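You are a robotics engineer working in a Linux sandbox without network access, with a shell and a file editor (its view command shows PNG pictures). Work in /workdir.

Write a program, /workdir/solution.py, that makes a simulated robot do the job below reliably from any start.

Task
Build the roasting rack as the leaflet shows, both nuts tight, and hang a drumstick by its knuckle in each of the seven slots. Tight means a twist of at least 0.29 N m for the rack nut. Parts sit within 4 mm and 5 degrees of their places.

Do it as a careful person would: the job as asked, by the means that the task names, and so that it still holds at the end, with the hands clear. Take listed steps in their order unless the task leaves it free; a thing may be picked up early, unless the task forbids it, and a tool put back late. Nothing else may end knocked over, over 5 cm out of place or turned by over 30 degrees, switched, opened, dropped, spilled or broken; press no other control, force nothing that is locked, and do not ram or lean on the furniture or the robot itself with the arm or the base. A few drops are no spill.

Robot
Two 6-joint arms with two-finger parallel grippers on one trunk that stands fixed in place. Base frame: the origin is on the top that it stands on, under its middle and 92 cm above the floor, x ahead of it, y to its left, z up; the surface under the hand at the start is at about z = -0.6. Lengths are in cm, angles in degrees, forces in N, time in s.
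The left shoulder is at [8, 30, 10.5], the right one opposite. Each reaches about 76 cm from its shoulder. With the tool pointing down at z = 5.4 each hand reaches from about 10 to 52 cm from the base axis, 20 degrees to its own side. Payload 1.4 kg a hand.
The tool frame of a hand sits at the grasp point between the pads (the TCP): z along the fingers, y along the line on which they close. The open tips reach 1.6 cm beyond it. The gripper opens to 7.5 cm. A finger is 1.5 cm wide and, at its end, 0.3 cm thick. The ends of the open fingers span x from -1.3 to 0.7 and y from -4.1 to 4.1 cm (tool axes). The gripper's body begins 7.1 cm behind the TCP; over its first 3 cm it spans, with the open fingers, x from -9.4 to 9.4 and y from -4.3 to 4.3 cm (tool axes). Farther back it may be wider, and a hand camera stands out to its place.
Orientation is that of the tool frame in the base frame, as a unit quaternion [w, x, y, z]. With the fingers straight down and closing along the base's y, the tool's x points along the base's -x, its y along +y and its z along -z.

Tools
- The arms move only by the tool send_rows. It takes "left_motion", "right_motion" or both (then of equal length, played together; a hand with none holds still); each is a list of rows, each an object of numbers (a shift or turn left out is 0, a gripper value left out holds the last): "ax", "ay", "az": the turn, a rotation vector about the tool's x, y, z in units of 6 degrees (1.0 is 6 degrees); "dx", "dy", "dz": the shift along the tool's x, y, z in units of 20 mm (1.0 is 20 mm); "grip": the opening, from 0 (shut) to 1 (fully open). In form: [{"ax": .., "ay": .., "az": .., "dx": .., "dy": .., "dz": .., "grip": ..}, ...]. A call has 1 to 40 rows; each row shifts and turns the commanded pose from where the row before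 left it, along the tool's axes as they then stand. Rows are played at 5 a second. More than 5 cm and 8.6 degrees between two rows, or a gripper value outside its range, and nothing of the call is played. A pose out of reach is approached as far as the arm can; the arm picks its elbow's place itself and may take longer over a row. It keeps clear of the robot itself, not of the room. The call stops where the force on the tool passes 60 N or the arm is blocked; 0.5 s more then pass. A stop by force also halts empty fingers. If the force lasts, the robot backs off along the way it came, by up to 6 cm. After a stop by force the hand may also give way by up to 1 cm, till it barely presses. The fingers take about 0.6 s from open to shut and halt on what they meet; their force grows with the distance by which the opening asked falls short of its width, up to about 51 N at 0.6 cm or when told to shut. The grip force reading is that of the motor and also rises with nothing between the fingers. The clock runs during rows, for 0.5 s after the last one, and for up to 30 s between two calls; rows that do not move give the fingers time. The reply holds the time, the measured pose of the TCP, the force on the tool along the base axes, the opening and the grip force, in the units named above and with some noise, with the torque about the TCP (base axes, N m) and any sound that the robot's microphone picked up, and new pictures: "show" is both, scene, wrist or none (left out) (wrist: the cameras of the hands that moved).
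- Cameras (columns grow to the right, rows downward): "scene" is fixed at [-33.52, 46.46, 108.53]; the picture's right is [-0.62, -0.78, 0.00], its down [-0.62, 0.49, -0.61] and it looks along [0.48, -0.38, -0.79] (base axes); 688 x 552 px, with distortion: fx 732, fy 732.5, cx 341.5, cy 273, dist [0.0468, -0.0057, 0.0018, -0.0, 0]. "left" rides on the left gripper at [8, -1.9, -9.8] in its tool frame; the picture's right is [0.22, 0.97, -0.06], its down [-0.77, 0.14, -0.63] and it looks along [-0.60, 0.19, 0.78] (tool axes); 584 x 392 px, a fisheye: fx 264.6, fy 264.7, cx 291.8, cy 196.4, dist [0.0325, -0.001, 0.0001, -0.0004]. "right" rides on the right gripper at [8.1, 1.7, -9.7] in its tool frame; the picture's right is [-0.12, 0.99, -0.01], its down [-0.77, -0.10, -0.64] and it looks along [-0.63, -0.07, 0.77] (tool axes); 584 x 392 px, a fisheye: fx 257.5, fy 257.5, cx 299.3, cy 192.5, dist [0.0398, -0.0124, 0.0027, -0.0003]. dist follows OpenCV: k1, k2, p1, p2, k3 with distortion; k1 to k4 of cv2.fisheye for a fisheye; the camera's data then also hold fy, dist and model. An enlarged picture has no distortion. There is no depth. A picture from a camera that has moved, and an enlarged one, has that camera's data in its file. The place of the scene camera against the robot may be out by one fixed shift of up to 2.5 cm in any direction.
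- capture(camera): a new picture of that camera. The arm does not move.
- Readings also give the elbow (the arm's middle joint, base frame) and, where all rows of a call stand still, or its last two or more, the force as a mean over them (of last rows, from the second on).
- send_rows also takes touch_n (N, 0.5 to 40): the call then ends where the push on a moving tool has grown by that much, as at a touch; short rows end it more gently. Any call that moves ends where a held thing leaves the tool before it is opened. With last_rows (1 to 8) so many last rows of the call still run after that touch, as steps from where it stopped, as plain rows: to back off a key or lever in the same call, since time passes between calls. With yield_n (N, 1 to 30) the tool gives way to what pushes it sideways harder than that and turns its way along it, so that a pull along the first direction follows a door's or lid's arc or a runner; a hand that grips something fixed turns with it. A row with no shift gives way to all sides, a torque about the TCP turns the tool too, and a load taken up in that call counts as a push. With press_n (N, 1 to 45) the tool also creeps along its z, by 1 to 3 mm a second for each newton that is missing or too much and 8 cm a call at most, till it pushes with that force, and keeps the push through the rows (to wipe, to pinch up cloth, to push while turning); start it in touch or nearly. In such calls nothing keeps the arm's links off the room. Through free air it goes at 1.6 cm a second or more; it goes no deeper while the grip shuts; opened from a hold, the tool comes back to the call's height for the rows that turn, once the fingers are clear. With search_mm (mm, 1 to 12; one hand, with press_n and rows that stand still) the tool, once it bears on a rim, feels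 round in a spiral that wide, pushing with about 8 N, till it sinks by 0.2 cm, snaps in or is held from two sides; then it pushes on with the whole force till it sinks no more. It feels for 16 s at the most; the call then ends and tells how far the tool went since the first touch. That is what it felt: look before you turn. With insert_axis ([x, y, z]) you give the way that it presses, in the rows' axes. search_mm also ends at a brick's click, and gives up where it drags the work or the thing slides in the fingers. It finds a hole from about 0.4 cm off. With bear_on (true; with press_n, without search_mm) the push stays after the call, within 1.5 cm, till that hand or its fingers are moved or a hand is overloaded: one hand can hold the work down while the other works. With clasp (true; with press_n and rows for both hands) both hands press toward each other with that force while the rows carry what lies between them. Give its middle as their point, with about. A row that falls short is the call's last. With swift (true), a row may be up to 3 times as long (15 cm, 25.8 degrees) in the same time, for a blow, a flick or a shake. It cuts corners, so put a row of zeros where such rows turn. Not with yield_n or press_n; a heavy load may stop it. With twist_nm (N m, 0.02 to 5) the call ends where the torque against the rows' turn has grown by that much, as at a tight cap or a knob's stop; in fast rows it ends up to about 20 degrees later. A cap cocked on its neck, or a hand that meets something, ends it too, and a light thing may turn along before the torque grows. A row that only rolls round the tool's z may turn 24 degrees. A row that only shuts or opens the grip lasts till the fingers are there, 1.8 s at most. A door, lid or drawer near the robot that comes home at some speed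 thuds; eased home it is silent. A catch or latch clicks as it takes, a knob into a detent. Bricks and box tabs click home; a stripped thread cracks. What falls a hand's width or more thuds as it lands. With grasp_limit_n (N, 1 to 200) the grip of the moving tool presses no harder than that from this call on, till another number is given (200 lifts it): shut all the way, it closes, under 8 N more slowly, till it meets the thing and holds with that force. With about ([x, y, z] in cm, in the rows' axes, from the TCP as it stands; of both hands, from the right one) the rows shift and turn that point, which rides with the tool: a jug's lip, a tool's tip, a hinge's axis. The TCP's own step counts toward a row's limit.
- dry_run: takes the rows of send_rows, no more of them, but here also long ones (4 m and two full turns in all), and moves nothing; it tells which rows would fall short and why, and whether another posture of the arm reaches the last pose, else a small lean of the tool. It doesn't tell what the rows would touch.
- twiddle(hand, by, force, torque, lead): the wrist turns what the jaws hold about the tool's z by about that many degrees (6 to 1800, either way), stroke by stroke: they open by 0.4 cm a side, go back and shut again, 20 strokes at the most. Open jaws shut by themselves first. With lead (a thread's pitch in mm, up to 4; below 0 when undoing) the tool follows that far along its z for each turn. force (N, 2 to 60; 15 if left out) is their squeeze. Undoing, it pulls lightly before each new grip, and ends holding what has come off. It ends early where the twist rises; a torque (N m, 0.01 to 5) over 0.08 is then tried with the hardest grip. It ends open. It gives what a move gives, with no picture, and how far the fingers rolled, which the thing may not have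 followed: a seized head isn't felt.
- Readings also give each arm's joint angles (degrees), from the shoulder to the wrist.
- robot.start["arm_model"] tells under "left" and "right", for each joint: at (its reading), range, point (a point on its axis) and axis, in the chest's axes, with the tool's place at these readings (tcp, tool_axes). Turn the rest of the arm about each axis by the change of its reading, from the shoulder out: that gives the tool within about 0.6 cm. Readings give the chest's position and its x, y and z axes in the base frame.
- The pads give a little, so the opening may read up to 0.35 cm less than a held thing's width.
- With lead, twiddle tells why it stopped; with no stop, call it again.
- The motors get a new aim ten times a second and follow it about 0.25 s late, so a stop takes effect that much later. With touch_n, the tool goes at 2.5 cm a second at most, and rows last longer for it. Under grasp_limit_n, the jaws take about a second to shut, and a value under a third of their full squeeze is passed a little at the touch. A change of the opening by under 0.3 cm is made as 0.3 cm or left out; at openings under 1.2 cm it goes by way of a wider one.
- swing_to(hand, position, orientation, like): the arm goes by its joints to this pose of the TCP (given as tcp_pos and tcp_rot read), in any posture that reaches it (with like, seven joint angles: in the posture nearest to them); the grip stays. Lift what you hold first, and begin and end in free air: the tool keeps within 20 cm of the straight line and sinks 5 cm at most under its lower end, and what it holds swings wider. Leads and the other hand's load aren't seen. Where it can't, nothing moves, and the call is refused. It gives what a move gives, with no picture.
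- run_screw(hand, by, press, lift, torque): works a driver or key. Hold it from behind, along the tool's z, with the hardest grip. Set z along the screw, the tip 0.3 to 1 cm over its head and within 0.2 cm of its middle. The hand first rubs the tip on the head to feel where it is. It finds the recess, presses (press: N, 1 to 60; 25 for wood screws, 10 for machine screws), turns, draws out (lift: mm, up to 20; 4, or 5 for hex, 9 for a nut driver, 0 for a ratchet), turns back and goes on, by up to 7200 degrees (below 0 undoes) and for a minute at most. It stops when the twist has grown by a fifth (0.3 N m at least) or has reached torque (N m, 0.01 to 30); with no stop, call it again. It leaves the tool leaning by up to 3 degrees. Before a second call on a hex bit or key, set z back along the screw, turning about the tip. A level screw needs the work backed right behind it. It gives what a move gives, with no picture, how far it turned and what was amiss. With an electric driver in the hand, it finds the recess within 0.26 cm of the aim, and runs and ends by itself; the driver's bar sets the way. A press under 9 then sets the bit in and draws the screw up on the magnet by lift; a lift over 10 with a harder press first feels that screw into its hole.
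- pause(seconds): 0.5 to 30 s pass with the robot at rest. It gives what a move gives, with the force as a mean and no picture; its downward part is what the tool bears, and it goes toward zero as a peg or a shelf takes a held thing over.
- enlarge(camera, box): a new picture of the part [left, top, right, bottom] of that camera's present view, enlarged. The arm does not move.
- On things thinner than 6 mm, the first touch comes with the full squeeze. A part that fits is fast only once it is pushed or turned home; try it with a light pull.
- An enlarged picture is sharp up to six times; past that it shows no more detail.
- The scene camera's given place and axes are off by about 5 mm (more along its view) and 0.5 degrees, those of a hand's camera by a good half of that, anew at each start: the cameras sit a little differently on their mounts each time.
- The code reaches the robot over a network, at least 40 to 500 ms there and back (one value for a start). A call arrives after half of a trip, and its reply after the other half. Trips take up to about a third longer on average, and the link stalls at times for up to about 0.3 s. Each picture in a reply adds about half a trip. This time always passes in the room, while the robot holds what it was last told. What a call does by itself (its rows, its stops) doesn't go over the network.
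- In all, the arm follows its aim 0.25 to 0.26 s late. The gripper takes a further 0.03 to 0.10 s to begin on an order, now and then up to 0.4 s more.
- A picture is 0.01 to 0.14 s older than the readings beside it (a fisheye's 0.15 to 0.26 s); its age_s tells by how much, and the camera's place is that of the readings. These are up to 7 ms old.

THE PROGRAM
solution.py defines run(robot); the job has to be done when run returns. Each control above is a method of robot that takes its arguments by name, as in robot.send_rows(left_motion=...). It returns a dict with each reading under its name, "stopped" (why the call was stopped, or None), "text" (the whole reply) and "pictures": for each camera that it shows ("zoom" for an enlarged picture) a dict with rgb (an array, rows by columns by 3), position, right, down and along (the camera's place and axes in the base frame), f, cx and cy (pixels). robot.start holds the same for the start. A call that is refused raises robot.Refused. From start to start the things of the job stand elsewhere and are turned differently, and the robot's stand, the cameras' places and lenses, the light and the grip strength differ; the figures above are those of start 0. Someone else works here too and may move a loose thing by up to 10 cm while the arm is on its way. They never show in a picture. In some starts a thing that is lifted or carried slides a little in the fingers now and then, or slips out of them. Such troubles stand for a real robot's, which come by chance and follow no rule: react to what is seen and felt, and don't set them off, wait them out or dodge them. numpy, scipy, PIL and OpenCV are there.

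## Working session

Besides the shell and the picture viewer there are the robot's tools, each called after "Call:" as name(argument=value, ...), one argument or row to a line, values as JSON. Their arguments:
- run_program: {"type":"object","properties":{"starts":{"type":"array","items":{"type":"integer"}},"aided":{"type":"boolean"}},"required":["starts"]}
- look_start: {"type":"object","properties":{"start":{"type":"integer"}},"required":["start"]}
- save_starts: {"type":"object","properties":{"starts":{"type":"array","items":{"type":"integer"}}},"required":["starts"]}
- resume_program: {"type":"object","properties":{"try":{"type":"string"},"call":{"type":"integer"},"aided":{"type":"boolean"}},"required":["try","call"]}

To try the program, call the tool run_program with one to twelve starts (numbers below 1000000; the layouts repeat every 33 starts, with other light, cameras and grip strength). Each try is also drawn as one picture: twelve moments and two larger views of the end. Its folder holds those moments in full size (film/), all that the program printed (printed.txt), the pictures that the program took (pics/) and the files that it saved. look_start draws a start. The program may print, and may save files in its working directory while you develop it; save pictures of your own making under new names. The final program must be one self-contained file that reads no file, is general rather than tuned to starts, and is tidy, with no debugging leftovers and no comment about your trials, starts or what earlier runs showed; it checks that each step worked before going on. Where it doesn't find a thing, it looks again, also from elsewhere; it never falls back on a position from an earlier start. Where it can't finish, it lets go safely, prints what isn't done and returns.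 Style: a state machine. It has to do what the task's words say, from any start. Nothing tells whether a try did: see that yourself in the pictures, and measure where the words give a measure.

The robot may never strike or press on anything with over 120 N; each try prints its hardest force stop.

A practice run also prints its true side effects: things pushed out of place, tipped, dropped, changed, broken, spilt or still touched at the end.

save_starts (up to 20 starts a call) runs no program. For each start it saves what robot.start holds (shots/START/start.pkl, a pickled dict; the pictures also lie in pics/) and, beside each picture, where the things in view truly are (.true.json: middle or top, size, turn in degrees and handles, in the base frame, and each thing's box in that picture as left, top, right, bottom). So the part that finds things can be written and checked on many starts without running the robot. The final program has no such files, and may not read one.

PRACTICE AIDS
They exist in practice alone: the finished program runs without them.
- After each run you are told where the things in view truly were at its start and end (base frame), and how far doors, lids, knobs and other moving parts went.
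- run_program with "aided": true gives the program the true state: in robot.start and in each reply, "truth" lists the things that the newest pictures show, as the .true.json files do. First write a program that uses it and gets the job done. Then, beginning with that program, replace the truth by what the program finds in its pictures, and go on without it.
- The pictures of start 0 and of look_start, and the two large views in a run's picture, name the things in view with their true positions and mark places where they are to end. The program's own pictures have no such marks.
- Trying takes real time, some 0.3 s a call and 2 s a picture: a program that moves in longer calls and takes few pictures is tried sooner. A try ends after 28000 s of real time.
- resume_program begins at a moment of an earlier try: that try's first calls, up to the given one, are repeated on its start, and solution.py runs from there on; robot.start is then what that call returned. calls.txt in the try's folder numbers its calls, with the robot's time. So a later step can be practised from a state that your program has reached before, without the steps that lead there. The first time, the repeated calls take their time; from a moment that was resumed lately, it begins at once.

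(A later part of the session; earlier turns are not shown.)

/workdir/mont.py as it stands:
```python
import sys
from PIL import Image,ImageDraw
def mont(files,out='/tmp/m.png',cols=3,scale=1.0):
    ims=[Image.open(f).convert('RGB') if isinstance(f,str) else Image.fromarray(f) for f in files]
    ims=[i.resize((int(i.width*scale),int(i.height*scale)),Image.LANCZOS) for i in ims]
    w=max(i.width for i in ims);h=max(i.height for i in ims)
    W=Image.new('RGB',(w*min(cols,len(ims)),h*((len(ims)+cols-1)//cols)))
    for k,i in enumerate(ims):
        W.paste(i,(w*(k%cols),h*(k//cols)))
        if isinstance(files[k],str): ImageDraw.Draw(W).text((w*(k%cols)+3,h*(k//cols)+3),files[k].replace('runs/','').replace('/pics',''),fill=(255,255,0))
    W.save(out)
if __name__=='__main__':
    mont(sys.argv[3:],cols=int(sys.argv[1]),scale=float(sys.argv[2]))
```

```bash
cd /workdir && sed -n 660,921p src/job.py
```

```text
        self.straight = plan.merit < HOPELESS or rail.shifts > 3
        if self.straight:
            return "choose"
        arm, _, _ = self.take(plan, "rail")
        self.seize(plan, "rail")
        tool = arm.tool()
        for way in (0.9, 0.1):
            arm.slide(shifted(tool, upright + way * back), 0.15)
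            P('rocked', (arm.tool() - tool)[:3, 3] @ self.tray.T[:3, :3], arm.force)
        self.let_go(arm, rail, rail.T)
        self.move_rack(pose(p=upright))
        self.straight = abs(self.rack_lean()) < 0.25
        return "choose"

    def rack_lean(self):
        """How far the rail stands behind the sockets, as seen from the front."""
        views = [view for x in (-9, 9) for view in self.inspect(self.tray.at(x, 0, 10)[:3, 3], Z - 0.7 * X, 24, 11)]
        self.track(self.rail, views, BUILT["rail"])
        fit = refit(OUTLINES["tray"], [view.without([self.rail.corners()]) for view in views], self.tray.T, self.scale,
                    pose(p=self.tray.T[:3, 3]), BUILT["tray"])
        P('lean', (inv(fit.T) @ self.rail.T)[:2, 3], turn_of(inv(fit.T) @ self.rail.T), fit.support, fit.T[:2, 3])
        return np.clip((inv(fit.T) @ self.rail.T)[1, 3], -0.5, 0.5) if fit.support > 0.5 else -0.1

    # Hanging the drumsticks
    def hang_drumstick(self):
        """Share the loose drumsticks out among the free slots, and hang one in the first open row."""
        rail, slots, arm = self.rail, self.free_seats("drumstick", SLOTS), self.holder()
        row = [slot for slot in slots if slot[1] == slots[0][1]]
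        ways = {(arm, slot): hanging_ways(self.room, arm, rail, slot) for arm in self.arms for slot in slots}
        if arm:
            slot = max(row, key=lambda slot: ways[arm, slot][2].max())
        else:
            table = [plan_drumstick(self.room, part, slots, ways) for part in self.room.loose("drumstick")]
            under_rack = [plan for plans in table for plan in plans if self.in_tray(plan.part.at(0, 0, -5)[:3, 3])]
            plan = best(plan for plan in under_rack or share_out(table, [1.1 if slot in row else 1 for slot in slots]) if plan.goal in row)
            if not plan.part.upright() and self.ease(plan, lambda: plan_drumstick(self.room, plan.part, [plan.goal], ways)[0], -0.1):
                return "choose"
            arm, _, slot = self.take(plan, "knuckle")
        tool, views = self.bring_upright(arm, slot)
        self.track(rail, self.past_load(arm, views), BUILT["rail"], knuckle_spot(rail, slot, 0, 0))
        arm.slide(self.over_slot(arm, tool, slot, *HANGING_WAY[1]), 0.7)
        views = self.sight_knuckle(arm)
        self.check_hold(arm, views)
        self.track(rail, self.past_load(arm, views), BUILT["rail"], knuckle_spot(rail, slot, 0, 0))
        # Fingertips that brush the rail shake the hanging drumsticks out of their slots, so they stay above it.
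        up = max(0.35 - lowest_tip(inv(rail.T) @ self.over_slot(arm, tool, slot, 0, 0), HANGING_SPAN), 0.3) / self.scale
        arm.creep(self.over_slot(arm, tool, slot, HANGING_WAY[1][0], up + 0.2))
        arm.slide(self.over_slot(arm, tool, slot, 0, up + 0.2), 0.4)
        self.set_down_knuckle(arm, tool, slot, up)
        return "choose"

    def bring_upright(self, arm, slot):
        """Bring the drumstick before its slot; gives the tool's turn at which it hangs straight, and pictures from there.

        Where it sticks at a slant that the hand can't make up for, the hand leans till the weight turns it between the pads."""
        yaw, lean, merit = hanging_ways(self.room, arm, self.rail, slot)
        lag, reached = 0, None
        for _ in range(9):
            views = self.sight_knuckle(arm)
            clear = self.check_swing(arm, views)
            if clear and reached is None and apply(arm.hold, KNUCKLE_MIDDLE * self.scale * Z)[2] > TIP - 0.22:
                self.put_back(arm)
                raise Trouble("the knuckle has slid to the fingertips")
            straight = lean_of(arm.hold[:3, 2])
            lag, amiss = max(lag, abs(straight - lean_of(arm.tool()[2, :3]))), abs(lean - straight)
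            self.grippy |= clear and lag > 3.3 * self.firm_pinch
            k = np.argmax(merit - amiss / 150 - 0.7 * (amiss > 3) + (0.25 if clear else -0.25) * (yaw == reached)
                          + self.room.whim(arm.load, len(merit)) / 3)
            tool = plumb(yaw[k], arm.hold[:3, 2])
            P('upright', float(straight), 'slant', float(straight - lean_of(arm.tool()[2, :3])), 'tilt', float(arm.hold[1, 2]), 'way', float(yaw[k]), lean[k], float(merit[k]), arm.grip_force, apply(arm.hold, KNUCKLE_MIDDLE * self.scale * Z))
            if amiss[k] > 3:
                self.lean_over(arm, lean[k] + math.copysign(lag, lean[k] - straight))
                lag, reached = 0, None
            elif clear and yaw[k] == reached:
                return tool, views
            else:
                # With the camera on the rail's side, the meat shows only from higher up and farther out.
                hidden = np.clip(-slot[1] * tool[:3, 0] @ self.rail.T[:3, 1], 0, 1)
                arm.squeeze, reached = max(self.firm_pinch, CARRYING_PINCH), yaw[k]
                self.go_to(arm, self.over_slot(arm, tool, slot, *HANGING_WAY[0] + hidden * np.array([0.9, 3.1 + max(straight, 0) / 10])))
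        raise Trouble("the drumstick does not hang straight")

    def lean_over(self, arm, lean):
        """Go to the nearest pose in free air in which the hand leans so far."""
        for spread in (0.3, 0.6, 1, 1, 1.5, 1.5):
            tool, aside = arm.tool(), self.room.random.normal(0, spread, (1000, 4))
            q, _ = self.room.roomy(arm, leaning(heading(tool[:3, 1]) - 90 + 120 * aside[:, 3], lean, tool[:3, 3] + 15 * aside[:, :3], TIP))
            if len(q):
                return self.travel(arm, q[effort(q, arm.aim).argmin()])
        raise Trouble("there is no room to lean the hand")

    def over_slot(self, arm, tool, slot, out, up):
        """The pose, turned like this tool, that puts the held knuckle so far out of its slot and above the rail.
        It allows for the knuckle's slipping toward the camera's side as the fingers open."""
        spot = knuckle_spot(self.rail, slot, out - 0.08 * slot[1] * tool[:3, 0] @ self.rail.T[:3, 1], up)
        return shifted(tool, spot - apply(tool @ arm.hold, KNUCKLE_MIDDLE * self.scale * Z))

    @staticmethod
    def sight_knuckle(arm):
        return [arm.glance(), arm.look((arm.tool() @ arm.hold)[:3, 3] - Z, 4)]

    def set_down_knuckle(self, arm, tool, slot, up):
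        """Let a knuckle drop into its slot; it skids outward the more, the higher and the more tilted the hand holds it."""
        part, out = arm.load, max(-0.14 * (up - 0.3) - 0.3 * abs(tool[2, 1]), -0.22)
        arm.creep(self.over_slot(arm, tool, slot, out, up), within=0.12, tries=3)
        self.check_hold(arm, self.sight_knuckle(arm))
        arm.creep(self.over_slot(arm, tool, slot, out, up), within=0.17, tries=2)
        P('held', arm.opening, float(up), 'tip', float(lowest_tip(inv(self.rail.T) @ arm.tool(), arm.opening)), apply(arm.hold, KNUCKLE_MIDDLE * self.scale * Z), 'at', apply(inv(self.rail.T), (arm.tool() @ arm.hold)[:3, 3]) / self.scale - (slot[0], 0, 0))
        if norm((self.over_slot(arm, arm.tool(), slot, out, up) - arm.tool())[:3, 3] * (1, 1, 0.6)) > 0.5:
            arm.slide(self.over_slot(arm, tool, slot, *HANGING_WAY[0]), 0.5)
            raise Trouble("the drumstick does not go into its slot")
        part.seat = slot
        self.let_go(arm, part, self.place_of(part))
        self.track(part, [arm.look(part.T[:3, 3], 4)], BUILT["drumstick"])
        P('hung', slot, apply(inv(self.rail.T), part.T[:3, 3]) / self.scale - (slot[0], 0, 0))

    def place_of(self, drumstick):
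        return self.rail.at(drumstick.seat[0], drumstick.seat[1] * HANGING_PLACE, 0)

    def misfit(self, drumstick):
        """The farthest that a hanging drumstick's knuckle or middle is off its place, or the one out of plumb with the other."""
        off, slant = (drumstick.T - self.place_of(drumstick))[:2, 3], DRUMSTICK_MIDDLE * self.scale * drumstick.T[:2, 2]
        return norm([off, off + slant, slant]).max()

    def askew(self):
        """The hanging drumsticks that are worth setting down anew; the more often one has been, the less reserve is asked."""
        return [p for p in self.room.fitted("drumstick")
                if p.reseats < MOST_RESEATS and self.misfit(p) > TOLERANCE - np.interp(p.reseats, (1, 4), (0.09, 0.03))]

    def outward(self, drumstick):
        """How far a hanging knuckle is off its place toward the slot's mouth."""
        return drumstick.seat[1] * (inv(self.place_of(drumstick)) @ drumstick.T)[1, 3]

    def reseat_drumstick(self):
        """Of the drumsticks that hang askew, lift the one nearest to falling and set it down again, allowing for its skid."""
        part = max(self.askew(), key=self.outward)
        part.skid = np.clip(part.skid + self.outward(part) / 2, -0.1, 0.17) if part.reseats else 0.12
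        part.T, part.reseats = pose(self.rail.T, part.T[:3, 3]), part.reseats + 1
        plan = best(plan_reseat(self.room, arm, self.rail, part) for arm in self.arms)
        arm, _, slot = self.take(plan, "knuckle")
        self.seize(plan, "knuckle")
        arm.grip(0, CARRYING_PINCH)
        tool = arm.tool()
        arm.follow([shifted(tool, 0.3 * Z)])
        arm.creep(self.over_slot(arm, tool, slot, -part.skid, 0.25))
        P('reheld', arm.opening - WIDTHS['knuckle'] * self.scale, arm.grip_force, 'tip', float(lowest_tip(inv(self.rail.T) @ tool, arm.opening)), apply(arm.hold, KNUCKLE_MIDDLE * self.scale * Z), 'at', apply(inv(self.rail.T), (arm.tool() @ arm.hold)[:3, 3]) / self.scale - (slot[0], 0, 0))
        self.let_go(arm, part, self.place_of(part))
        return "check"

    # Checking, recovering and ending
    def check(self):
        """Look over the rack from several sides, and find each of its topmost parts anew."""
        topped = self.rail.seat is not None
        base, height = (self.rail, RAIL_TOP) if topped else (self.tray, RAIL_TOP / 2)
        views = [view for x in (-9, 9) for side in (-0.6 * X, 0.2 * X)
                 for view in self.inspect(self.tray.at(x, 0, height)[:3, 3], Z + side, 22, 9)]
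        if not self.find_rack(base, views):
            self.lose(self.tray if self.room.fitted("nut") else base)
            return "choose"
        for part in self.room.fitted("nut") + self.room.fitted("drumstick") if topped else self.room.fitted("post"):
            if not self.find_fitted(part, views):
                self.lose(part)
            P('seen', part.kind, part.seat, (inv(base.T) @ part.T)[:3, 3] / self.scale)
            if part.kind == "post" and part.T[2, 3] > SOCKET_FLOOR + 0.3:
                part.seat = None
            if part.kind == "nut" and part.seat and norm((part.T - base.at(part.seat, 0, 0))[:2, 3]) > 0.7:
                part.seat, part.turns, part.twists = None, 0, []
            if part.tight() and (inv(base.T) @ part.T)[2, 3] > 0.3:
                part.twists = []
                raise Trouble("a nut is stuck above the rail")
        self.checked = True
        return "choose"

    def find_rack(self, base, views):
        """Find the tray or the fitted rail at its place or, if the rack has slid, anywhere in the views."""
        def guesses():
            yield base.T
            for T in level_matches(views, OUTLINES[base.kind], pose(p=base.T[2, 3] * Z), self.scale, 1):
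                yield T @ pose(turn(Z, 180 * (T[:3, 0] @ base.T[:3, 0] < 0)))

        for guess in guesses():
            with contextlib.suppress(Lost):
                self.track(base, views, BUILT[base.kind], guess=guess)
                return True
        return False

    def find_fitted(self, part, views):
        """Find a part of the rack in these views or, where it seems gone, in closer ones from other sides."""
        for look in range(3):
            if look:
                views = self.look_round(part.corners().mean(0), 16, 5 if part.kind != "post" else 9)
            with contextlib.suppress(Lost):
                self.track(part, best_views(views, part.corners()), np.maximum(BUILT[part.kind], (0, 0, 0.2, 0, 0, 0)))
                if part.kind == "drumstick":
                    self.find_slant(part, views)
                return True
        return False

    def find_slant(self, part, views):
        """Find how a drumstick's meat hangs under its knuckle, if it shows."""
        plumb_line = pose(p=part.T[:3, 3])
        fit = Fit(OUTLINES["drumstick"], self.past_rack(views, part), plumb_line, self.scale, plumb_line, (0.1, 0.1, 0.05, 4, 4, 0))
        part.T = fit.T if fit.support > 0.45 else plumb_line
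        P('slant', part.seat, (inv(self.place_of(part)) @ part.T)[:2, 3], np.degrees(-part.T[:2, 2] @ self.rail.T[:2, :2]), fit.support, float(self.misfit(part)))

    def recover(self):
        """Note what is lost, open empty hands, draw up from what they are close to, and put back what will not go in."""
        if self.tray is None:
            return "survey" if len(self.troubles) < 3 else "finish"
        lost, barred = (getattr(self.troubles[-1], name, None) for name in ("part", "arm"))
        if barred:
            self.room.note_refusal(barred)
            with contextlib.suppress(Trouble):
                barred.back_out()
        if lost and lost.seat is None:
            self.mirages.append(lost.T[:3, 3])
            self.lose(lost)
        if self.part:
            self.part.failures += 1
        for arm in self.arms:
            if arm.load:
                arm.wait(4)
                if arm.opening < EMPTY:
                    if arm.by == "knuckle":
                        self.grippy, self.firm_pinch = False, min(self.firm_pinch + 1.2, 8)
                    arm.load.T = arm.tool()
                    self.lose(arm.load)
                    arm.load = None
            if not arm.load and arm.span == 0:
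                arm.grip(min(arm.opening + 1.6, FULL_OPENING))
            lacking = 2 - self.room.clearance(arm, arm.q[None])[0]
            if lacking > 0 and not arm.dangling:
                with contextlib.suppress(Trouble):
                    arm.slide(shifted(arm.tool(), max(lacking, 4) * Z), 0.7, give=60)
        arm = self.holder()
        if arm and (arm.load.failures % 3 == 2 and arm.by != "post" or arm.by == "drumstick" or not self.grips(arm)):
            self.put_back(arm)
        elif not arm and self.part and self.part.seat is None and self.part.failures % 3 == 2:
            self.lose(self.part)
        return "check" if any(part and part.seat is not None for part in (lost, self.part)) else "choose"

    def in_order(self, part):
        if part.seat is None:
            return False
        return part.tight() if part.kind == "nut" else part.kind != "drumstick" or self.misfit(part) <= TOLERANCE

    def finish(self):
        """Set down what is still held and take the hands clear, with two goes for each; then tell what isn't done."""
        for arm in self.arms * 2:
            with contextlib.suppress(*self.faults):
                if arm.load:
                    self.put_back(arm)
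                if self.tray:
                    self.park(arm)
        placed = collections.Counter(p.kind for p in self.room.parts if self.in_order(p))
        left = [f"{count - placed[kind]} of {count} {kind}(s)" for kind, count in COUNTS.items() if placed[kind] < count]
        left += ["the last check"] * (not left and (not self.checked or bool(self.room.missing)))
        print("Not done: " + ", ".join(left) if left else "Done: the rack is built and loaded.")


def run(robot):
    Job(robot).run()
```

```bash
cd /workdir; grep -h " nut " runs/044_*/out.txt | head -20; echo; sed -n 1,45p src/dv.py; echo; grep -B3 -A3 " nut .*LLLL$" runs/042_start171/out.txt | head -60
```

```text
[0] fetch nut [ 35.6  -14.09   0.84] right 1.99 z [ 0.    0.34 -0.94]
[4]   fit1 nut [ 35.35 -13.3    0.9 ] d [-0.25  0.8   0.07] [-0. -0. -0.] sup 1.00 0.57 40 L
[18]   fit2 nut [ 22.87 -27.4   18.15] d [-0.03  0.06  0.02] [ 0.07  0.82 -0.05] sup 0.85 0.56 116 LLLL
[37]   fit6 nut [ 22.63 -27.6   15.64] d [-0.05  0.03 -0.03] [ 0.02  1.92 -0.02] sup 0.82 0.53 61 LL
[49]   fit7 nut [ 22.7  -27.69  15.54] d [ 0.07 -0.21  0.11] [0. 0. 0.] sup 0.84 0.47 88 LL
[56]   fit8 nut [ 22.69 -27.74  15.52] d [-0.01 -0.05  0.12] [0. 0. 0.] sup 0.86 0.52 88 LL
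[62]   fit9 nut [ 22.69 -27.77  15.49] d [ 0.   -0.03  0.11] [0. 0. 0.] sup 0.89 0.52 88 LL
[68]   fit10 nut [ 22.71 -27.84  15.45] d [ 0.01 -0.07  0.11] [0. 0. 0.] sup 0.88 0.51 88 LL
[74]   fit11 nut [ 22.69 -27.88  15.43] d [-0.02 -0.04  0.11] [0. 0. 0.] sup 0.92 0.53 88 LL
[80]   fit12 nut [ 22.7  -27.89  15.41] d [ 0.01 -0.    0.12] [ 0.  0. -0.] sup 0.88 0.52 88 LL
[88]   fit13 nut [ 22.68 -27.89  15.37] d [-0.03 -0.    0.1 ] [0. 0. 0.] sup 0.88 0.52 88 LL
[95]   fit14 nut [ 22.67 -27.86  15.35] d [-0.01  0.03  0.11] [0. 0. 0.] sup 0.90 0.54 88 LL
[101]   fit15 nut [ 22.66 -27.85  15.32] d [-0.01  0.01  0.1 ] [0. 0. 0.] sup 0.89 0.55 88 LL
[107]   fit16 nut [ 22.62 -27.77  15.3 ] d [-0.03  0.07  0.12] [0. 0. 0.] sup 0.91 0.55 88 LL
[113]   fit17 nut [ 22.64 -27.76  15.25] d [0.01 0.01 0.09] [ 0.  0. -0.] sup 0.87 0.50 86 LL
[120]   fit18 nut [ 22.63 -27.79  15.22] d [-0.   -0.03  0.09] [-0.  0. -0.] sup 0.88 0.51 88 LL
[126]   fit19 nut [ 22.64 -27.83  15.2 ] d [ 0.01 -0.04  0.09] [ 0.  0. -0.] sup 0.89 0.56 88 LL
[132]   fit20 nut [ 22.64 -27.82  15.17] d [-0.    0.01  0.1 ] [0. 0. 0.] sup 0.91 0.55 88 LL
[139]   fit21 nut [ 22.59 -27.73  15.13] d [-0.05  0.09  0.08] [-0.  0.  0.] sup 0.89 0.51 90 LL
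[146]   fit22 nut [ 22.63 -27.77  15.09] d [ 0.04 -0.05  0.07] [ 0.  0. -0.] sup 0.89 0.50 88 LL


import os as _os, traceback as _tb, sys as _sys, glob as _glob, json as _json
_out=open('out.txt','w'); _rob=None; _t0=_tm.time()
def P(*a): print('[%d]'%(len(_rob.log)-1),*['%.2f'%x if isinstance(x,float) else x for x in a],file=_out,flush=True)
_nfit=[0]; CAP=7000
def show(s,guess):
    _nfit[0]+=1; D=inv(s.frame)@s.T@inv(guess)@s.frame; views=s.views
    P('  fit%d'%_nfit[0],[n for n,o in OUTLINES.items() if o is s.outline][0],s.T[:3,3],'d',D[:3,3],turn_of(D),'sup',s.support,float(s.merit),s.pieces,''.join('L' if v.doubt<.1 else '-' for v in views))
    ims=[]
    for v in views[-3:]:
        im=v.pixels.rgb[...,::-1].copy()
        for e in visible_edges(s.outline,s.T,s.scale,v)[0]:
            cv2.polylines(im,[np.clip(v.project(apply(s.T,np.array([e[0]*.75+e[1]*.25,e[0]*.25+e[1]*.75])))*16,-1e6,1e6).astype(np.int32).reshape(-1,1,2)],False,(0,255,0),1,cv2.LINE_AA,4)
        ims.append(cv2.resize(im,(584,584)))
    if ims: cv2.imwrite('fit%03d.jpg'%_nfit[0],np.hstack(ims))
_refit=refit
def refit(o,v,guess,*a):
    f=_refit(o,v,guess,*a); show(f,guess); return f
def dump(o):
    if isinstance(o,Rec): return 'robot'
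    if isinstance(o,type) and globals().get(o.__name__) is o: return 'class '+o.__name__
    if isinstance(o,Exception): return 'trouble'
    if o is _rob.Refused: return 'class Trouble'
def checkpoint(name,J):
    if name in('choose','rise','recover'): return
    P('time',_rob.log[-1][2].get('clock'),int(_tm.time()-_t0))
    p=_pk.Pickler(open('ck_%d.pkl'%(len(_rob.log)-1+OFFSET),'wb')); p.persistent_id=dump; p.dump(J); _rob.save()
    if name==STOP or _tm.time()-_t0>CAP or len(J.troubles)>9: print('CUT'); raise KeyboardInterrupt
def restore(f):
    u=_pk.Unpickler(open(f,'rb')); u.persistent_load=lambda i:_rob if i=='robot' else Trouble() if i=='trouble' else globals()[i[6:]]; return u.load()
def run(robot):
    global _rob
    _rob=robot=Rec(robot)
    try:
        if RESUME:
            J=restore('/workdir/runs/%s/ck_%d.pkl'%(RESUME,OFFSET)); st=J.state; Job.rise=lambda s:(HOOK(s) or st)
        else: J=Job(robot)
        J.run()
    except KeyboardInterrupt: pass
    except Exception: P(_tb.format_exc()); print('EXC')
    finally: robot.save()
def HOOK(J): pass

[188] miss [-0.04  0.01 -0.06] [-1.  -0.2  0.2] sag [ 0.1  -0.29 -0.32 -0.11 -0.11  0.15]
[189] open -0.11 26.20
[190] stroke -170 -340 0.26 [ 0.64  0.   -0.77 -8.52  0.    1.68]
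[196]   fit22 nut [ 26.17 -19.97  16.91] d [-0.11  0.04 -0.11] [ 0.03  0.3  -0.02] sup 0.80 0.50 84 LLLL
[196]   fit23 rail [24.09 -8.57 13.53] d [-0.   0.1 -0. ] [ 0.06 -0.5   0.37] sup 0.74 0.43 276 LLLL
[196]   fit24 stud [ 26.17 -20.05   0.35] d [-0.01 -0.13 -0.03] [0. 0. 0.] sup 0.91 0.58 86 LL
[196]   fit25 stud [ 26.17 -20.09   0.35] d [-0.   -0.04 -0.  ] [0. 0. 0.] sup 0.90 0.55 42 L
--
[388] STATE check
[388] time 622.10 1055
[403]   fit41 rail [24.08 -8.77 13.54] d [-0.  -0.2  0. ] [ 0.02 -0.53 -0.54] sup 0.90 0.57 915 LLLLLLLL
[403]   fit42 nut [ 26.09 -20.06  13.56] d [ 0.24  0.28 -0.03] [-0.  0.  0.] sup 0.74 0.38 184 LLLLL
[403] seen nut 12.10 [12.03  0.15 -0.  ]
[403] STATE choose
[403] STATE fit_nut
--
[434] STATE check
[434] time 699.40 1150
[449]   fit45 rail [24.09 -8.73 13.54] d [ 0.01  0.03 -0.  ] [ 0.05 -0.34  0.07] sup 0.90 0.56 974 LLLLLLLL
[449]   fit46 nut [ 26.08 -19.97  13.6 ] d [-0.02  0.15 -0.  ] [0. 0. 0.] sup 0.64 0.33 218 LLLLL
[449] seen nut 12.10 [11.96  0.13  0.04]
[449] STATE choose
[449] STATE fit_nut
--
[454] STATE check
[454] time None 1192
[468]   fit48 rail [24.09 -8.76 13.54] d [ 0.   -0.03  0.  ] [ 0.15 -0.08  0.01] sup 0.90 0.57 719 LLLLLLLL
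[468]   fit49 nut [ 26.08 -20.04  13.67] d [-0.   -0.04  0.08] [-0.  0. -0.] sup 0.75 0.37 164 LLLLL
[468] seen nut 12.10 [12.01  0.12  0.14]
[468] STATE choose
[468] STATE fit_nut
--
[497] STATE check
[497] time 797.80 1270
[510]   fit52 rail [24.15 -8.69 13.56] d [0.06 0.07 0.02] [ 0.05  0.06 -0.5 ] sup 0.84 0.53 874 LLLLLLLL
[510]   fit53 nut [ 26.05 -19.96  13.58] d [0.07 0.16 0.05] [ 0. -0.  0.] sup 0.68 0.37 218 LLLLL
[510] seen nut 12.10 [11.98  0.14  0.04]
[510] STATE choose
[510] STATE fit_nut
--
[540] STATE check
[540] time 860.90 1355
[554]   fit56 rail [24.14 -8.75 13.54] d [-0.01 -0.06 -0.01] [ 0.02  0.07 -0.03] sup 0.89 0.57 845 LLLLLLLL
[554]   fit57 nut [ 26.01 -20.1   13.66] d [-0.06  0.11  0.1 ] [0. 0. 0.] sup 0.75 0.42 163 LLLLL
[554] seen nut 12.10 [12.06  0.09  0.14]
[554] STATE choose
[554] STATE fit_nut
--
[562] miss [-0.06  0.02 -0.09] [-3.5  4.5 -1.1] sag [-0.16  0.02 -0.19 -0.16 -0.09 -0.15]
[563] open -0.11 21.30
[564] stroke -260 -420 0.26 [-0.34  0.   -0.94  7.71 -0.    1.74]
[570]   fit59 nut [22.32  2.39 16.66] d [0.07 0.01 0.01] [ 0.03  0.65 -0.01] sup 0.50 0.32 98 LLLL
[570]   fit60 rail [24.15 -8.77 13.57] d [ 0.02 -0.01 -0.02] [-0.24  0.13 -0.05] sup 0.82 0.47 250 LLLL
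[570]   fit61 stud [22.58  2.78  0.35] d [-0.07  0.12 -0.04] [-0. -0. -0.] sup 0.95 0.57 86 LL
[570]   fit62 stud [22.55  2.77  0.35] d [-0.03 -0.   -0.  ] [ 0. -0. -0.] sup 0.95 0.55 42 L
--
[625] peck [-0.24  0.08  0.  ] [-0.08  0.    0.34]
[627] below [-0.16  0.08 -0.09] [0.7 1.1 1.3]
[628] circled [-0.11  0.11 -0.07] [ 1.6 -2.7  2.9]
[635]   fit63 nut [22.05  2.78 16.56] d [0.26 0.02 0.2 ] [-0.13  1.48  0.04] sup 0.87 0.52 102 LLLL
```

```bash
cd /workdir && cat src/fit.py
```

```text
# ------------------------------------------------------------------- shapes
# Nominal sizes; all parts share one scale, which is measured. Origins: the middle of the tray's, a post's and a
# nut's bottom, of the rail's top, and of the underside of a drumstick's knuckle. In the finished rack z is up.
TRAY_HALF, TRAY_FLOOR, TRAY_RIM = np.array([14.6, 7.0]), 0.4, 2.0
SOCKET_X, SOCKET_TOP, SOCKET_FLOOR = 12.1, 3.0, 0.4
POST_WIDTH, POST_SHOULDER, POST_LENGTH = 1.2, 13.5, 15.1
RAIL_HALF, RAIL_THICKNESS, SLOT_PITCH, SLOT_HALF, SLOT_END = np.array([13.5, 3.0]), 0.3, 5.8, 0.8, 0.9
NUT_RADIUS, NUT_HEIGHT = 1.3, 1.7
KNUCKLE_RADIUS, KNUCKLE_MIDDLE, DRUMSTICK_MIDDLE = 1.12, 0.62, -4.6
DRUMSTICK_PROFILE = ((-10.4, 0), (-10.28, 0.55), (-9.8, 1.3), (-8.88, 1.8), (-7.5, 1.96), (-5.9, 1.78), (-4.1, 1.28),
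                     (-2.55, 0.78), (-1.4, 0.6), (-0.7, 0.58), (0, 0.68), (0.2, 1.08), (0.6, 1.13), (1.05, 1.03),
                     (1.22, 0.7), (1.27, 0))
FRONT_SLOTS, BACK_SLOTS = 4, 3
SLOTS = [(SLOT_PITCH * (k - (count - 1) / 2), side) for side, count in ((-1, FRONT_SLOTS), (1, BACK_SLOTS)) for k in range(count)]
# How a part's colour differs from what lies beside it, where that is known.
ANY, BRIGHTER, REDDER = (0, 0, 0), (1, 0, 0), (0, 0.4, 0.25)


def edges(a, b, first, second, sharp, cue):
    """Rows of short edge pieces: both ends, the faces' normals right and left, whether it is a crease, its cue."""
    a, b, first, second = np.broadcast_arrays(a, b, first, second)
    rows = []
    for p, q, m, n in zip(a, b, first, second):
        cuts = np.linspace(p, q, 1 + math.ceil(norm(q - p) / 0.7))
        rows += [np.r_[u, v, m, n, sharp, cue] for u, v in zip(cuts, cuts[1:])]
    return np.reshape(rows, (-1, 16))


def ring(radius, sides, centre):
    return turn(Z, (np.arange(sides) + 0.5) * 360 / sides) @ X * radius + centre


def rim(corners, cue=ANY):
    """Edges round a level face that lies to the left of the corners' way."""
    return edges(corners, np.roll(corners, -1, 0), Z, Z, 1, cue)


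def lathe(profile, sides, creases=(), cue=ANY):
    """Edges of a turned body, from heights and radii that run from its bottom to its top."""
    rings = [ring(r, sides, Z * z) for z, r in profile]
    faces = [unit(np.cross(np.roll(a + b, -1, 0) - a - b, b - a)) for a, b in zip(rings, rings[1:])]
    along = [edges(a, b, n, np.roll(n, 1, 0), sides == 4, cue) for a, b, n in zip(rings, rings[1:], faces) if abs(n[0, 2]) < 0.95]
    around = [edges(rings[k], np.roll(rings[k], -1, 0), faces[k - 1], faces[k], k in creases, cue) for k in range(1, len(faces))]
    return np.vstack(along + around)


def rail_corners():
    corners = []
    for side in (-1, 1):
        notches = [(x + dx * SLOT_HALF, y) for x, s in SLOTS if s == side
                   for dx, y in ((-1, RAIL_HALF[1]), (-1, SLOT_END), (1, SLOT_END), (1, RAIL_HALF[1]))]
        corners += [(-side * x, side * y, 0) for x, y in [RAIL_HALF * (-1, 1), *notches, RAIL_HALF]]
    return np.array(corners)


DIAGONAL = math.sqrt(0.5)
STUD_PROFILE = ((POST_SHOULDER + RAIL_THICKNESS, 0.3), (POST_LENGTH - 0.15, 0.3), (POST_LENGTH, 0.2), (POST_LENGTH, 0))
BAR = lathe([(z, r * POST_WIDTH * DIAGONAL) for z, r in ((0, 0), (0, 1), (POST_SHOULDER, 1), (POST_SHOULDER, 0))], 4, (1, 2))
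SOCKET = np.vstack([rim(ring(width * DIAGONAL, 4, Z * SOCKET_TOP)[::way], BRIGHTER) for width, way in ((2.1, 1), (1.3, -1))])
KNOB = lathe(((0, 0), (0, 0.76), (0.5, 1.26), (NUT_HEIGHT - 0.15, 1.26), (NUT_HEIGHT, 1.16), (NUT_HEIGHT, 0)), 20, (2, 4))
MEAT = np.array([row for row in lathe(DRUMSTICK_PROFILE[:9], 12) if row[2] != row[5]])
OUTLINES = {
    "tray": np.vstack([SOCKET + np.r_[[x, 0, 0] * 2, np.zeros(10)] for x in (-SOCKET_X, SOCKET_X)]),
    "post": np.vstack([np.repeat(BAR, np.where(BAR[:, 2] == BAR[:, 5], 4, 1), 0), lathe(STUD_PROFILE, 12, (2,))]),
    "rail": np.vstack([rim(rail_corners())] + [rim(ring(0.43, 10, X * x)[::-1]) for x in (-SOCKET_X, SOCKET_X)]),
    "nut": KNOB[(KNOB[:, 2] > 0) | (KNOB[:, 5] == 0)],
    "drumstick": np.vstack([lathe(DRUMSTICK_PROFILE[:9], 24, cue=REDDER), lathe(DRUMSTICK_PROFILE[8:], 16)]),
}
OUTLINES["knuckle"] = np.repeat(lathe(DRUMSTICK_PROFILE[10:], 16), 2, 0)
OUTLINES["stud"] = np.repeat(lathe(STUD_PROFILE, 12, (2,)), 2, 0)
OUTLINES["standing post"] = OUTLINES["post"][OUTLINES["post"][:, 2] > SOCKET_TOP]
OUTLINES["frame"] = np.vstack([OUTLINES["tray"]] + [OUTLINES["standing post"] + np.r_[[x, 0, SOCKET_FLOOR] * 2, np.zeros(10)]
                                                    for x in (-SOCKET_X, SOCKET_X)])


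def corners_of(shape, T, scale):
    return apply(T, OUTLINES[shape][:, :3] * scale)


def facing_edges(outline, scale, eye):
    """The pieces of an outline that show from a point: their ends, in the part's frame like the point, and their cues."""
    ends = outline[:, :6].reshape(-1, 2, 3) * scale
    sight = eye - ends.mean(1)
    first, second = (sight * outline[:, 6:9]).sum(1) > 0, (sight * outline[:, 9:12]).sum(1) > 0
    keep = (first != second) | (first & (outline[:, 12] > 0))
    keep &= norm(np.cross(unit(sight), unit(ends[:, 1] - ends[:, 0]))) > 0.3
    return np.where(second[:, None, None], ends, ends[:, ::-1])[keep], outline[keep, 13:]


def visible_edges(outline, T, scale, view):
    ends, cues = facing_edges(outline, scale, apply(inv(T), view.eye))
    shown = view.shows(apply(T, ends)).all(1)
    return ends[shown], cues[shown]


def edge_strength(slopes, along, cue):
    """From 0 to 1: how clearly these colour slopes make an edge that runs in the given direction."""
    u, v = along[..., :1], along[..., 1:]
    across, lengthwise = slopes[..., :3] * v - slopes[..., 3:] * u, slopes[..., :3] * u + slopes[..., 3:] * v
    contrast = np.maximum(np.where(cue.any(-1), (across * cue).sum(-1) - abs((lengthwise * cue).sum(-1)),
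                                   norm(across) - 1.5 * norm(lengthwise)), 0)
    return contrast / (contrast + 0.06)


class Fit:
    """A part's pose, found by laying its outline on the edges in some views.

    The spread says how far it may lie from the guess: three shifts and three turns in the given frame.
    The support is the share of the outline that lies on an edge."""

    def __init__(self, outline, views, guess, scale, frame, spread, scale_spread=0.0):
        self.outline, self.views, self.guess, self.frame = outline, views, guess, frame
        self.first_scale, self.spread = scale, np.maximum(np.r_[spread, scale_spread], 1e-5)
        self.T, self.scale, self.support, self.merit, self.pieces = guess, scale, 0.0, -1.0, 0
        for start in self.candidates():
            self.refine(start)

    def placed(self, x):
        return self.frame @ pose(turn(x[..., 3:6]), x[..., :3]) @ inv(self.frame) @ self.guess

    def candidates(self):
        """The guess, and the best few of many poses around it."""
        x = np.random.default_rng(0).uniform(-2, 2, (1500, 7)) * self.spread * (1, 1, 1, 1, 1, 1, 0)
        poses, score = self.placed(x), np.zeros(len(x))
        levers = norm(np.cross(apply(inv(self.frame) @ self.guess, self.outline[:, :3])[:, None], np.eye(3))).mean(0)
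        reach = self.spread[:6] * np.r_[1, 1, 1, np.radians(levers)]
        coarse = float(np.clip(np.sort(reach)[-3:].mean() / 3, 0.04, 0.25))
        for view in self.views:
            ends, cue = visible_edges(self.outline, self.guess, self.scale, view)
            if len(ends):
                every = 1 + len(ends) // 80
                uv = view.project(np.einsum("mij,nkj->mnki", poses[:, :3, :3], ends[::every]) + poses[:, None, None, :3, 3])
                slopes = view.pixels.slopes(uv.mean(2), coarse * np.median(view.magnification(apply(self.guess, ends))))
                score += edge_strength(slopes, unit(uv[:, :, 1] - uv[:, :, 0]), cue[::every]).sum(1) * every
        chosen = [np.zeros(7)]
        for k in np.argsort(-score)[:60]:
            if len(chosen) < 5 and min(norm((x[k] - c)[:6] / self.spread[:6] * reach) for c in chosen) > 2 * coarse:
                chosen.append(x[k])
        return chosen

    def matches(self, view, x, reach):
        """For each visible piece: how far off the nearest edge is, how clear it is, and how the piece moves with x."""
        T, scale = self.placed(x), self.first_scale * (1 + x[6])
        ends, cue = visible_edges(self.outline, T, scale, view)
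        middle, uv = ends.mean(1), view.project(apply(T, ends))
        size, along = view.magnification(apply(T, middle)), unit(uv[:, 1] - uv[:, 0])
        if not len(ends):
            return np.zeros(0), np.zeros(0), np.zeros(0), np.zeros((0, 9))
        across, grain = along[:, ::-1] * (1, -1), 0.02 + 0.7 / size
        offsets = np.linspace(-1, 1, 21) * (reach + 2 * grain)[:, None]
        spots = uv[:, :1] + (uv[:, 1:] - uv[:, :1]) * np.linspace(0.15, 0.85, 4)[:, None]
        spots = spots[:, None] + (offsets * size[:, None])[..., None, None] * across[:, None, None]
        strength = edge_strength(view.pixels.slopes(spots, np.median(size) * (reach / 10 + 0.01)).mean(2), along[:, None], cue[:, None])
        peaks = strength[:, 1:-1] * (strength[:, 1:-1] >= np.maximum(strength[:, :-2], strength[:, 2:]))
        n, k = np.arange(len(ends)), 1 + (peaks * np.exp(-np.linspace(-0.9, 0.9, 19) ** 2)).argmax(1)
        before, top, after = strength[n, k - 1], strength[n, k], strength[n, k + 1]
        between = np.clip(0.5 * (before - after) / np.minimum(before + after - 2 * top, -1e-9), -0.5, 0.5)
        nudges = np.diag([1e-3] * 3 + [1e-2] * 3 + [1e-4])
        moved = [view.project(apply(P, middle * (1 + d[6]))) for P, d in zip(self.placed(x + nudges), nudges)]
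        J = ((moved - view.project(apply(T, middle))) * across).sum(-1).T / np.diag(nudges) / size[:, None]
        return offsets[n, k] + between * (offsets[:, 1] - offsets[:, 0]), peaks[n, k - 1], grain, np.c_[J, across]

    def refine(self, start):
        """Draw the outline onto the edges, each view being allowed a small shift; keep the result if it is the best."""
        apart = any(norm(v.eye - self.views[0].eye) > 0.1 for v in self.views)
        spread = np.r_[self.spread, np.repeat([v.doubt if apart else 1e-4 for v in self.views], 2)]
        x = np.r_[start, np.zeros(2 * len(self.views))]
        for reach in (0.35, 0.25, 0.15, 0.08, 0.04, 0.02):
            H, g, agreement = np.diag(spread ** -2.0), -x / spread ** 2, []
            for k, view in enumerate(self.views):
                own = np.r_[:7, 7 + 2 * k, 8 + 2 * k]
                off, clarity, grain, J = self.matches(view, x[:7], reach + norm(x[own[7:]]))
                off = off - J[:, 7:] @ x[own[7:]]
                agreement.append(clarity / (1 + (off / (1.5 * grain + reach / 2)) ** 2) ** 2)
                weighted = J.T * agreement[-1] / (1.5 * grain) ** 2
                H[np.ix_(own, own)] += weighted @ J
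                g[own] += weighted @ off
            x += np.linalg.solve(H, g)
        agreement = np.concatenate(agreement)
        merit = (agreement.sum() - 0.1 * ((x / spread) ** 2).sum()) / (len(agreement) + 5)
        if merit > self.merit and len(agreement):
            self.T, self.scale, self.merit = self.placed(x[:7]), self.first_scale * (1 + x[6]), merit
            self.support, self.pieces = float((agreement > 0.2).mean()), len(agreement)


def refit(outline, views, guess, scale, frame, spread, wider=4):
    """A fit near the guess or, where that is clearly better, so many times farther from it."""
    near = Fit(outline, views, guess, scale, frame, spread)
    if near.support > 0.85:
        return near
    far = Fit(outline, views, guess, scale, frame, np.multiply(spread, wider))
    far = Fit(outline, views, far.T, scale, frame, spread)
    return far if far.support > near.support + 0.1 else near
```

```bash
cd /workdir && cat off.py; ls runs/043_start174/ | grep ck_; grep -n "^\[2[23][0-9]\]" runs/043_start174/out.txt | head -40; grep -h " nut .* LLLL$" runs/04[12]_*/out.txt | awk '{for(i=1;i<=NF;i++) if($i=="sup") print $(i+1)}' | sort -n | tr '\n' ' '
```

```text
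# offline replay helper: R=Run('022_start0',ck); R.view(call) ; code namespace g
import os,pickle,glob,numpy as np,cv2
from PIL import Image
from mont import mont
import __main__
np.set_printoptions(precision=2,suppress=True,linewidth=200)
g=__main__.__dict__
exec(''.join(open('/workdir/src/%s.py'%x).read() for x in 'kin cam fit find arm room plan job'.split()),g)
g['P']=lambda *a:print(*['%.2f'%x if isinstance(x,float) else x for x in a])
class Run:
    def __init__(s,name,ck=None,offset=0):
        s.d=d='/workdir/runs/'+name; s.L=L=pickle.load(open(d+'/log.pkl','rb'))
        fs=sorted(glob.glob(d+'/pics/*_zoom.png'),key=lambda f:int(os.path.basename(f).split('_')[0]))
        s.calls=[i for i,(n,k,r) in enumerate(L) if i and 'zoom' in r['pictures']]
        s.files=dict(zip(s.calls,fs[:len(s.calls)] if not offset else fs[len(fs)-len(s.calls):]))
        s.cks=sorted(int(f.split('_')[-1][:-4]) for f in glob.glob(d+'/ck_*.pkl'))
        if ck is not None: s.load(ck)
    def load(s,ck):
        ck=max([c for c in s.cks if c<=ck] or [s.cks[0]])
        u=pickle.Unpickler(open(s.d+'/ck_%d.pkl'%ck,'rb')); u.persistent_load=lambda i:None if i=='robot' else g['Trouble']() if i=='trouble' else g[i[6:]]
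        s.J=u.load(); return s.J
    def view(s,c,play=None):
        n,k,r=s.L[c]; p=dict(r['pictures']['zoom'],rgb=np.array(Image.open(s.files[c]).convert('RGB'))); h=k['camera']
        op=[x[2][h+'_opening'] for x in s.L[:c] if h+'_opening' in x[2]][-1]
        C=s.J.calibration; v=C.view(p,h,op)
        if play is None and s.L[c-1][0]=='enlarge' and s.L[c-1][1]['camera']==h:
            w=s.view(c-1); C.place(v,w.play); v.doubt=w.doubt
        else: C.locate(v)
        return v
def over(v,outline,T,s,im=None,c=(0,255,0)):
    im=v.pixels.rgb.copy() if im is None else im
    for e in g['visible_edges'](g['OUTLINES'][outline] if isinstance(outline,str) else outline,T,s,v)[0]:
        cv2.polylines(im,[np.clip(v.project(g['apply'](T,np.array([e[0]*.75+e[1]*.25,e[0]*.25+e[1]*.75])))*16,-1e6,1e6).astype(np.int32).reshape(-1,1,2)],False,c,1,cv2.LINE_AA,4)
    return im
0.48 0.50 0.76 0.78 0.78 0.79 0.80 0.80 0.81 0.81 0.82 0.83 0.84 0.84 0.84 0.85 0.85 0.86 0.86 0.87 0.87 0.88 0.89 0.89 0.89 0.89 0.89 0.90 0.90 0.90 0.90 0.90 0.91 0.91 0.92 0.92 0.92 0.93 0.94 0.95 0.95 grep: runs/043_start174/out.txt: No such file or directory
```

```bash
cd /workdir && grep " nut .* LLLL$" runs/04[012]_*/out.txt runs/03[89]_*/out.txt | awk '{for(i=1;i<=NF;i++) if($i=="sup" && $(i+1)<0.75) print}'; ls runs/043_start174/ | head -20; ls runs | tail -30 | tr '\n' ' '; df -h /workdir | tail -1
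```

```text
runs/042_start171/out.txt:[570]   fit59 nut [22.32  2.39 16.66] d [0.07 0.01 0.01] [ 0.03  0.65 -0.01] sup 0.50 0.32 98 LLLL
runs/042_start172/out.txt:[217]   fit24 nut [ 20.63 -25.39  18.74] d [-0.05 -0.01 -0.08] [0.   0.26 0.  ] sup 0.48 0.30 96 LLLL
runs/038_start125/out.txt:[454]   fit48 nut [22.99 -8.75 17.33] d [-0.06  0.02 -0.1 ] [ 0.05  0.24 -0.03] sup 0.74 0.45 137 LLLL
runs/039_start116/out.txt:[487]   fit54 nut [17.33 -3.71 16.41] d [0.14 0.   0.11] [ 0.03  0.11 -0.01] sup 0.56 0.31 98 LLLL
runs/039_start139/out.txt:[413]   fit47 nut [21.09  1.08 18.19] d [-0.11  0.08  0.24] [-0.22 -8.1   0.01] sup 0.48 0.28 128 LLLL
calls.txt
film
film.png
pics
printed.txt
solution.py
039_start114 039_start116 039_start121 039_start135 039_start139 040_start3 040_start4 040_start5 041_start147 041_start150 041_start151 041_start152 041_start155 041_start156 041_start157 041_start159 041_start162 041_start164 042_start165 042_start166 042_start171 042_start172 042_start174 042_start176 042_start177 042_start181 042_start182 042_start196 043_start174 044_start174 /dev/vda        252G   27G   55G  33% /
```

```bash
cd /workdir && python - <<'E'
import cv2,numpy as np
fs=['runs/042_start171/fit059.jpg','runs/042_start172/fit024.jpg','runs/039_start116/fit054.jpg','runs/039_start139/fit047.jpg']
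ims=[cv2.resize(cv2.imread(f),None,fx=.6,fy=.6) for f in fs]
cv2.imwrite('/tmp/m.png',np.vstack(ims))
E
grep -n "^\[2[1-4][0-9]\]" runs/042_start172/out.txt | head -30
```

```text
120:[210] open -0.14 21.80
121:[211] stroke -190 -310 0.26 [ 0.34  0.   -0.94 -8.57  0.    1.74]
122:[217]   fit24 nut [ 20.63 -25.39  18.74] d [-0.05 -0.01 -0.08] [0.   0.26 0.  ] sup 0.48 0.30 96 LLLL
123:[217]   fit25 rail [ 20.62 -12.47  15.25] d [ 0.18  0.03 -0.  ] [-0.06 -0.65  0.65] sup 0.80 0.49 216 LLLL
124:[217]   fit26 stud [ 20.57 -25.52   0.41] d [-0.04 -0.05 -0.04] [0. 0. 0.] sup 0.88 0.56 82 LL
125:[217]   fit27 stud [ 20.55 -25.55   0.41] d [-0.02 -0.03 -0.  ] [0. 0. 0.] sup 1.00 0.58 42 L
126:[220] above [-0.01 -0.02  0.64] sag [-0.21 -0.05 -0.07  0.06  0.17  0.31]
127:[227]   fit28 nut [ 20.85 -25.72  18.54] d [ 0.13 -0.01  0.1 ] [ 0.05 -1.95 -0.02] sup 0.91 0.56 99 LLLL
128:[227]   fit29 rail [ 20.61 -12.46  15.24] d [-0.03  0.02  0.  ] [-0.07 -0.38 -0.04] sup 0.80 0.50 225 LLLL
129:[227]   fit30 stud [ 20.65 -25.52   0.41] d [-0.03 -0.04 -0.05] [0. 0. 0.] sup 0.90 0.56 84 LL
130:[227]   fit31 stud [ 20.64 -25.55   0.41] d [-0.02 -0.04 -0.  ] [0. 0. 0.] sup 1.00 0.54 42 L
131:[231] above [ 0.06 -0.02  0.37] sag [-0.   -0.07  0.03 -0.05 -0.02  0.06]
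132:[233] below [-0.16 -0.15 -0.49] [-0.1 -0.7  1.2]
133:[234] pushed [-0.32 -0.23 -0.49] [ 0.6 -0.1  4. ]
134:[242] braced [-0.07  0.03 -0.02] [-0.5  0.   4.8]
135:[246]   fit32 nut [ 20.23 -25.46  15.96] d [-0.11  0.06  0.08] [-0.  0. -0.] sup 0.91 0.47 86 LL
136:[249] fast 2.69 [-1.1 -1.3  5. ] [-0.08  0.01  0.06]
```

View /tmp/m.png

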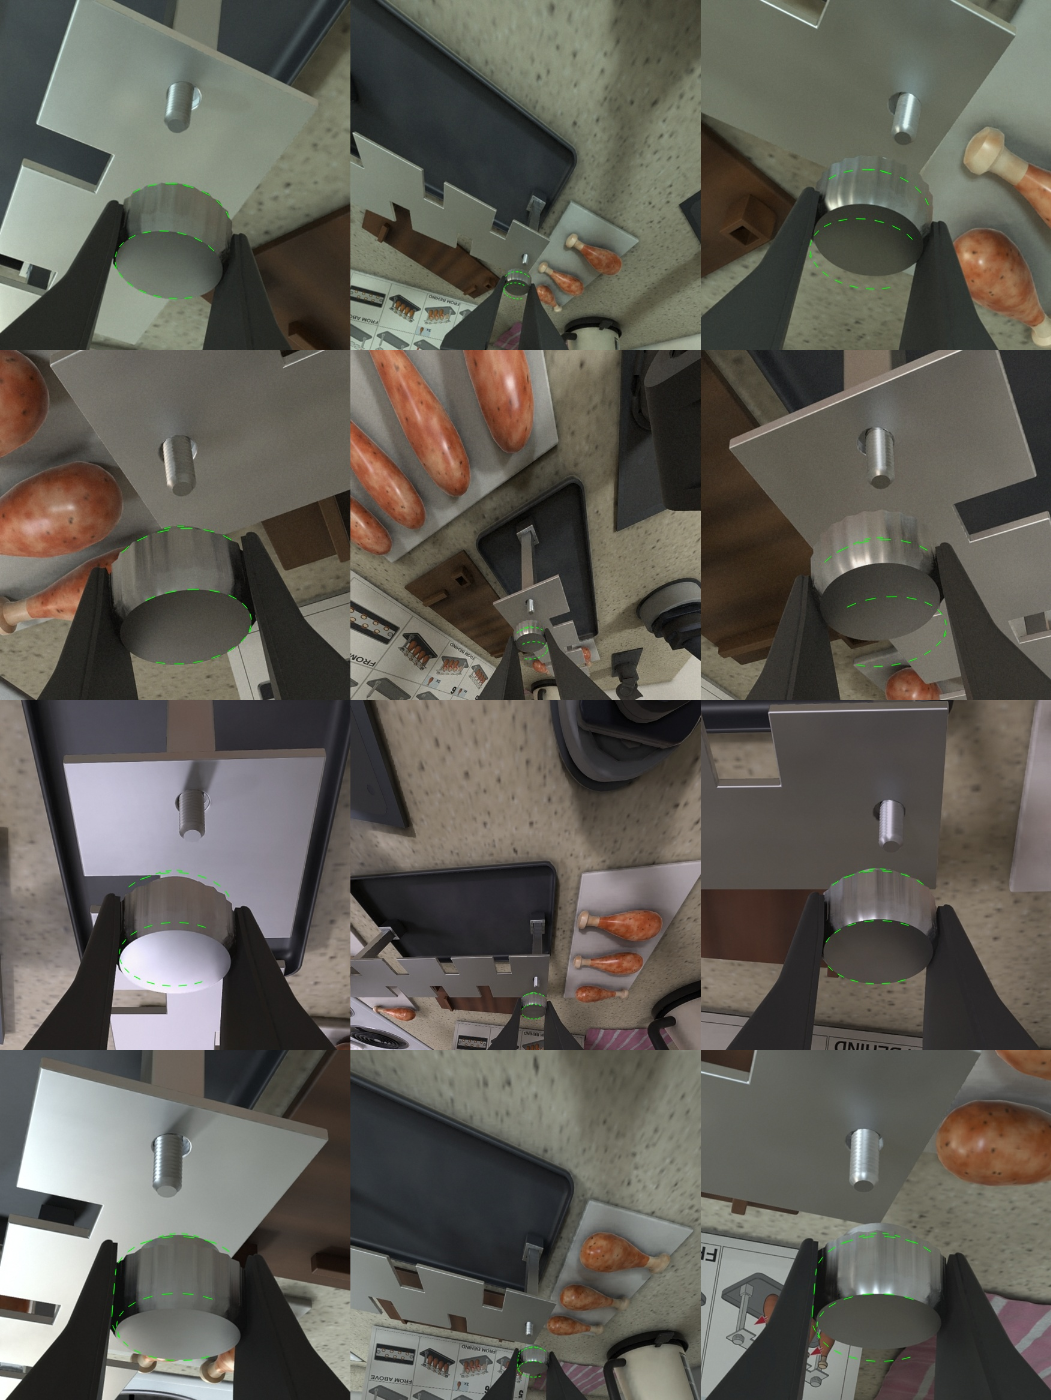

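```bash
cd /workdir; grep -h " post .* LLLL$" runs/04[12]_*/out.txt runs/03[89]_*/out.txt | awk '{for(i=1;i<=NF;i++) if($i=="sup") print $(i+1)}' | sort -n | tr '\n' ' '; echo; sed -n 83,92p src/job.py; cat ed.py; cat fin.py
```

```text
0.70 0.71 0.72 0.72 0.73 0.73 0.75 0.75 0.76 0.76 0.76 0.78 0.79 0.79 0.79 0.80 0.80 0.80 0.81 0.81 0.81 0.82 0.82 0.83 0.83 0.83 0.84 0.84 0.84 0.85 0.85 0.86 0.86 0.86 0.87 0.87 0.87 0.88 0.88 0.88 0.88 0.89 0.89 0.89 0.90 0.90 0.90 0.90 0.91 0.91 0.92 0.93 0.93 0.93 0.93 0.93 0.93 0.93 0.94 0.94 0.94 0.94 0.94 0.94 0.95 0.95 0.95 0.95 0.95 0.96 0.96 0.97 0.97 0.97 0.97 0.97 0.98 0.98 0.98 0.98 0.98 0.99 0.99 1.00 1.00 
    def check_hold(self, arm, views, needed=0.45):
        """Find the hand's load anew in its pictures; a knuckle, which may show poorly, keeps its last place if need be."""
        tool, knuckle = arm.tool(), arm.by == "knuckle"
        fit = refit(OUTLINES[arm.by], [view.carried(tool) for view in views], tool @ (arm.hold if knuckle else arm.grasped),
                    self.scale, tool @ pose(p=0.7 * Z), HELD[arm.by], (5, 1, 5, 1, 5, 1))
        if not self.grips(arm) or fit.support <= needed and not knuckle:
            raise Trouble(f"the {arm.by} is not in the fingers as it should be")
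        if fit.support > needed:
            arm.hold = inv(tool) @ fit.T

def sub(f,a,b):
    f='/workdir/src/'+f+'.py'; s=open(f).read(); assert s.count(a)==1,(f,s.count(a),a); open(f,'w').write(s.replace(a,b))
def between(f,a,b,new):
    """replace from the start of a up to the start of b"""
    f='/workdir/src/'+f+'.py'; s=open(f).read(); assert s.count(a)==1,(f,s.count(a),a); i=s.index(a); j=s.index(b,i+1) if b else len(s); open(f,'w').write(s[:i]+new+s[j:])
# builds the final solution.py (or the given file) from src without the development lines
import ast,re,sys
s=open('src/head.py').read()+''.join(open('src/%s.py'%f).read() for f in 'kin cam fit find arm room plan job'.split())
s=''.join(l for l in s.splitlines(True) if not re.match(r"\s*(P|show)\(|.*: P\('",l))
ast.parse(s); assert not re.search(r"\b(P|show|checkpoint)\(|_tb",s)
open(sys.argv[1] if sys.argv[1:] else 'solution.py','w').write(s); print(len(s.splitlines()),'lines, longest',max(map(len,s.splitlines())))
```

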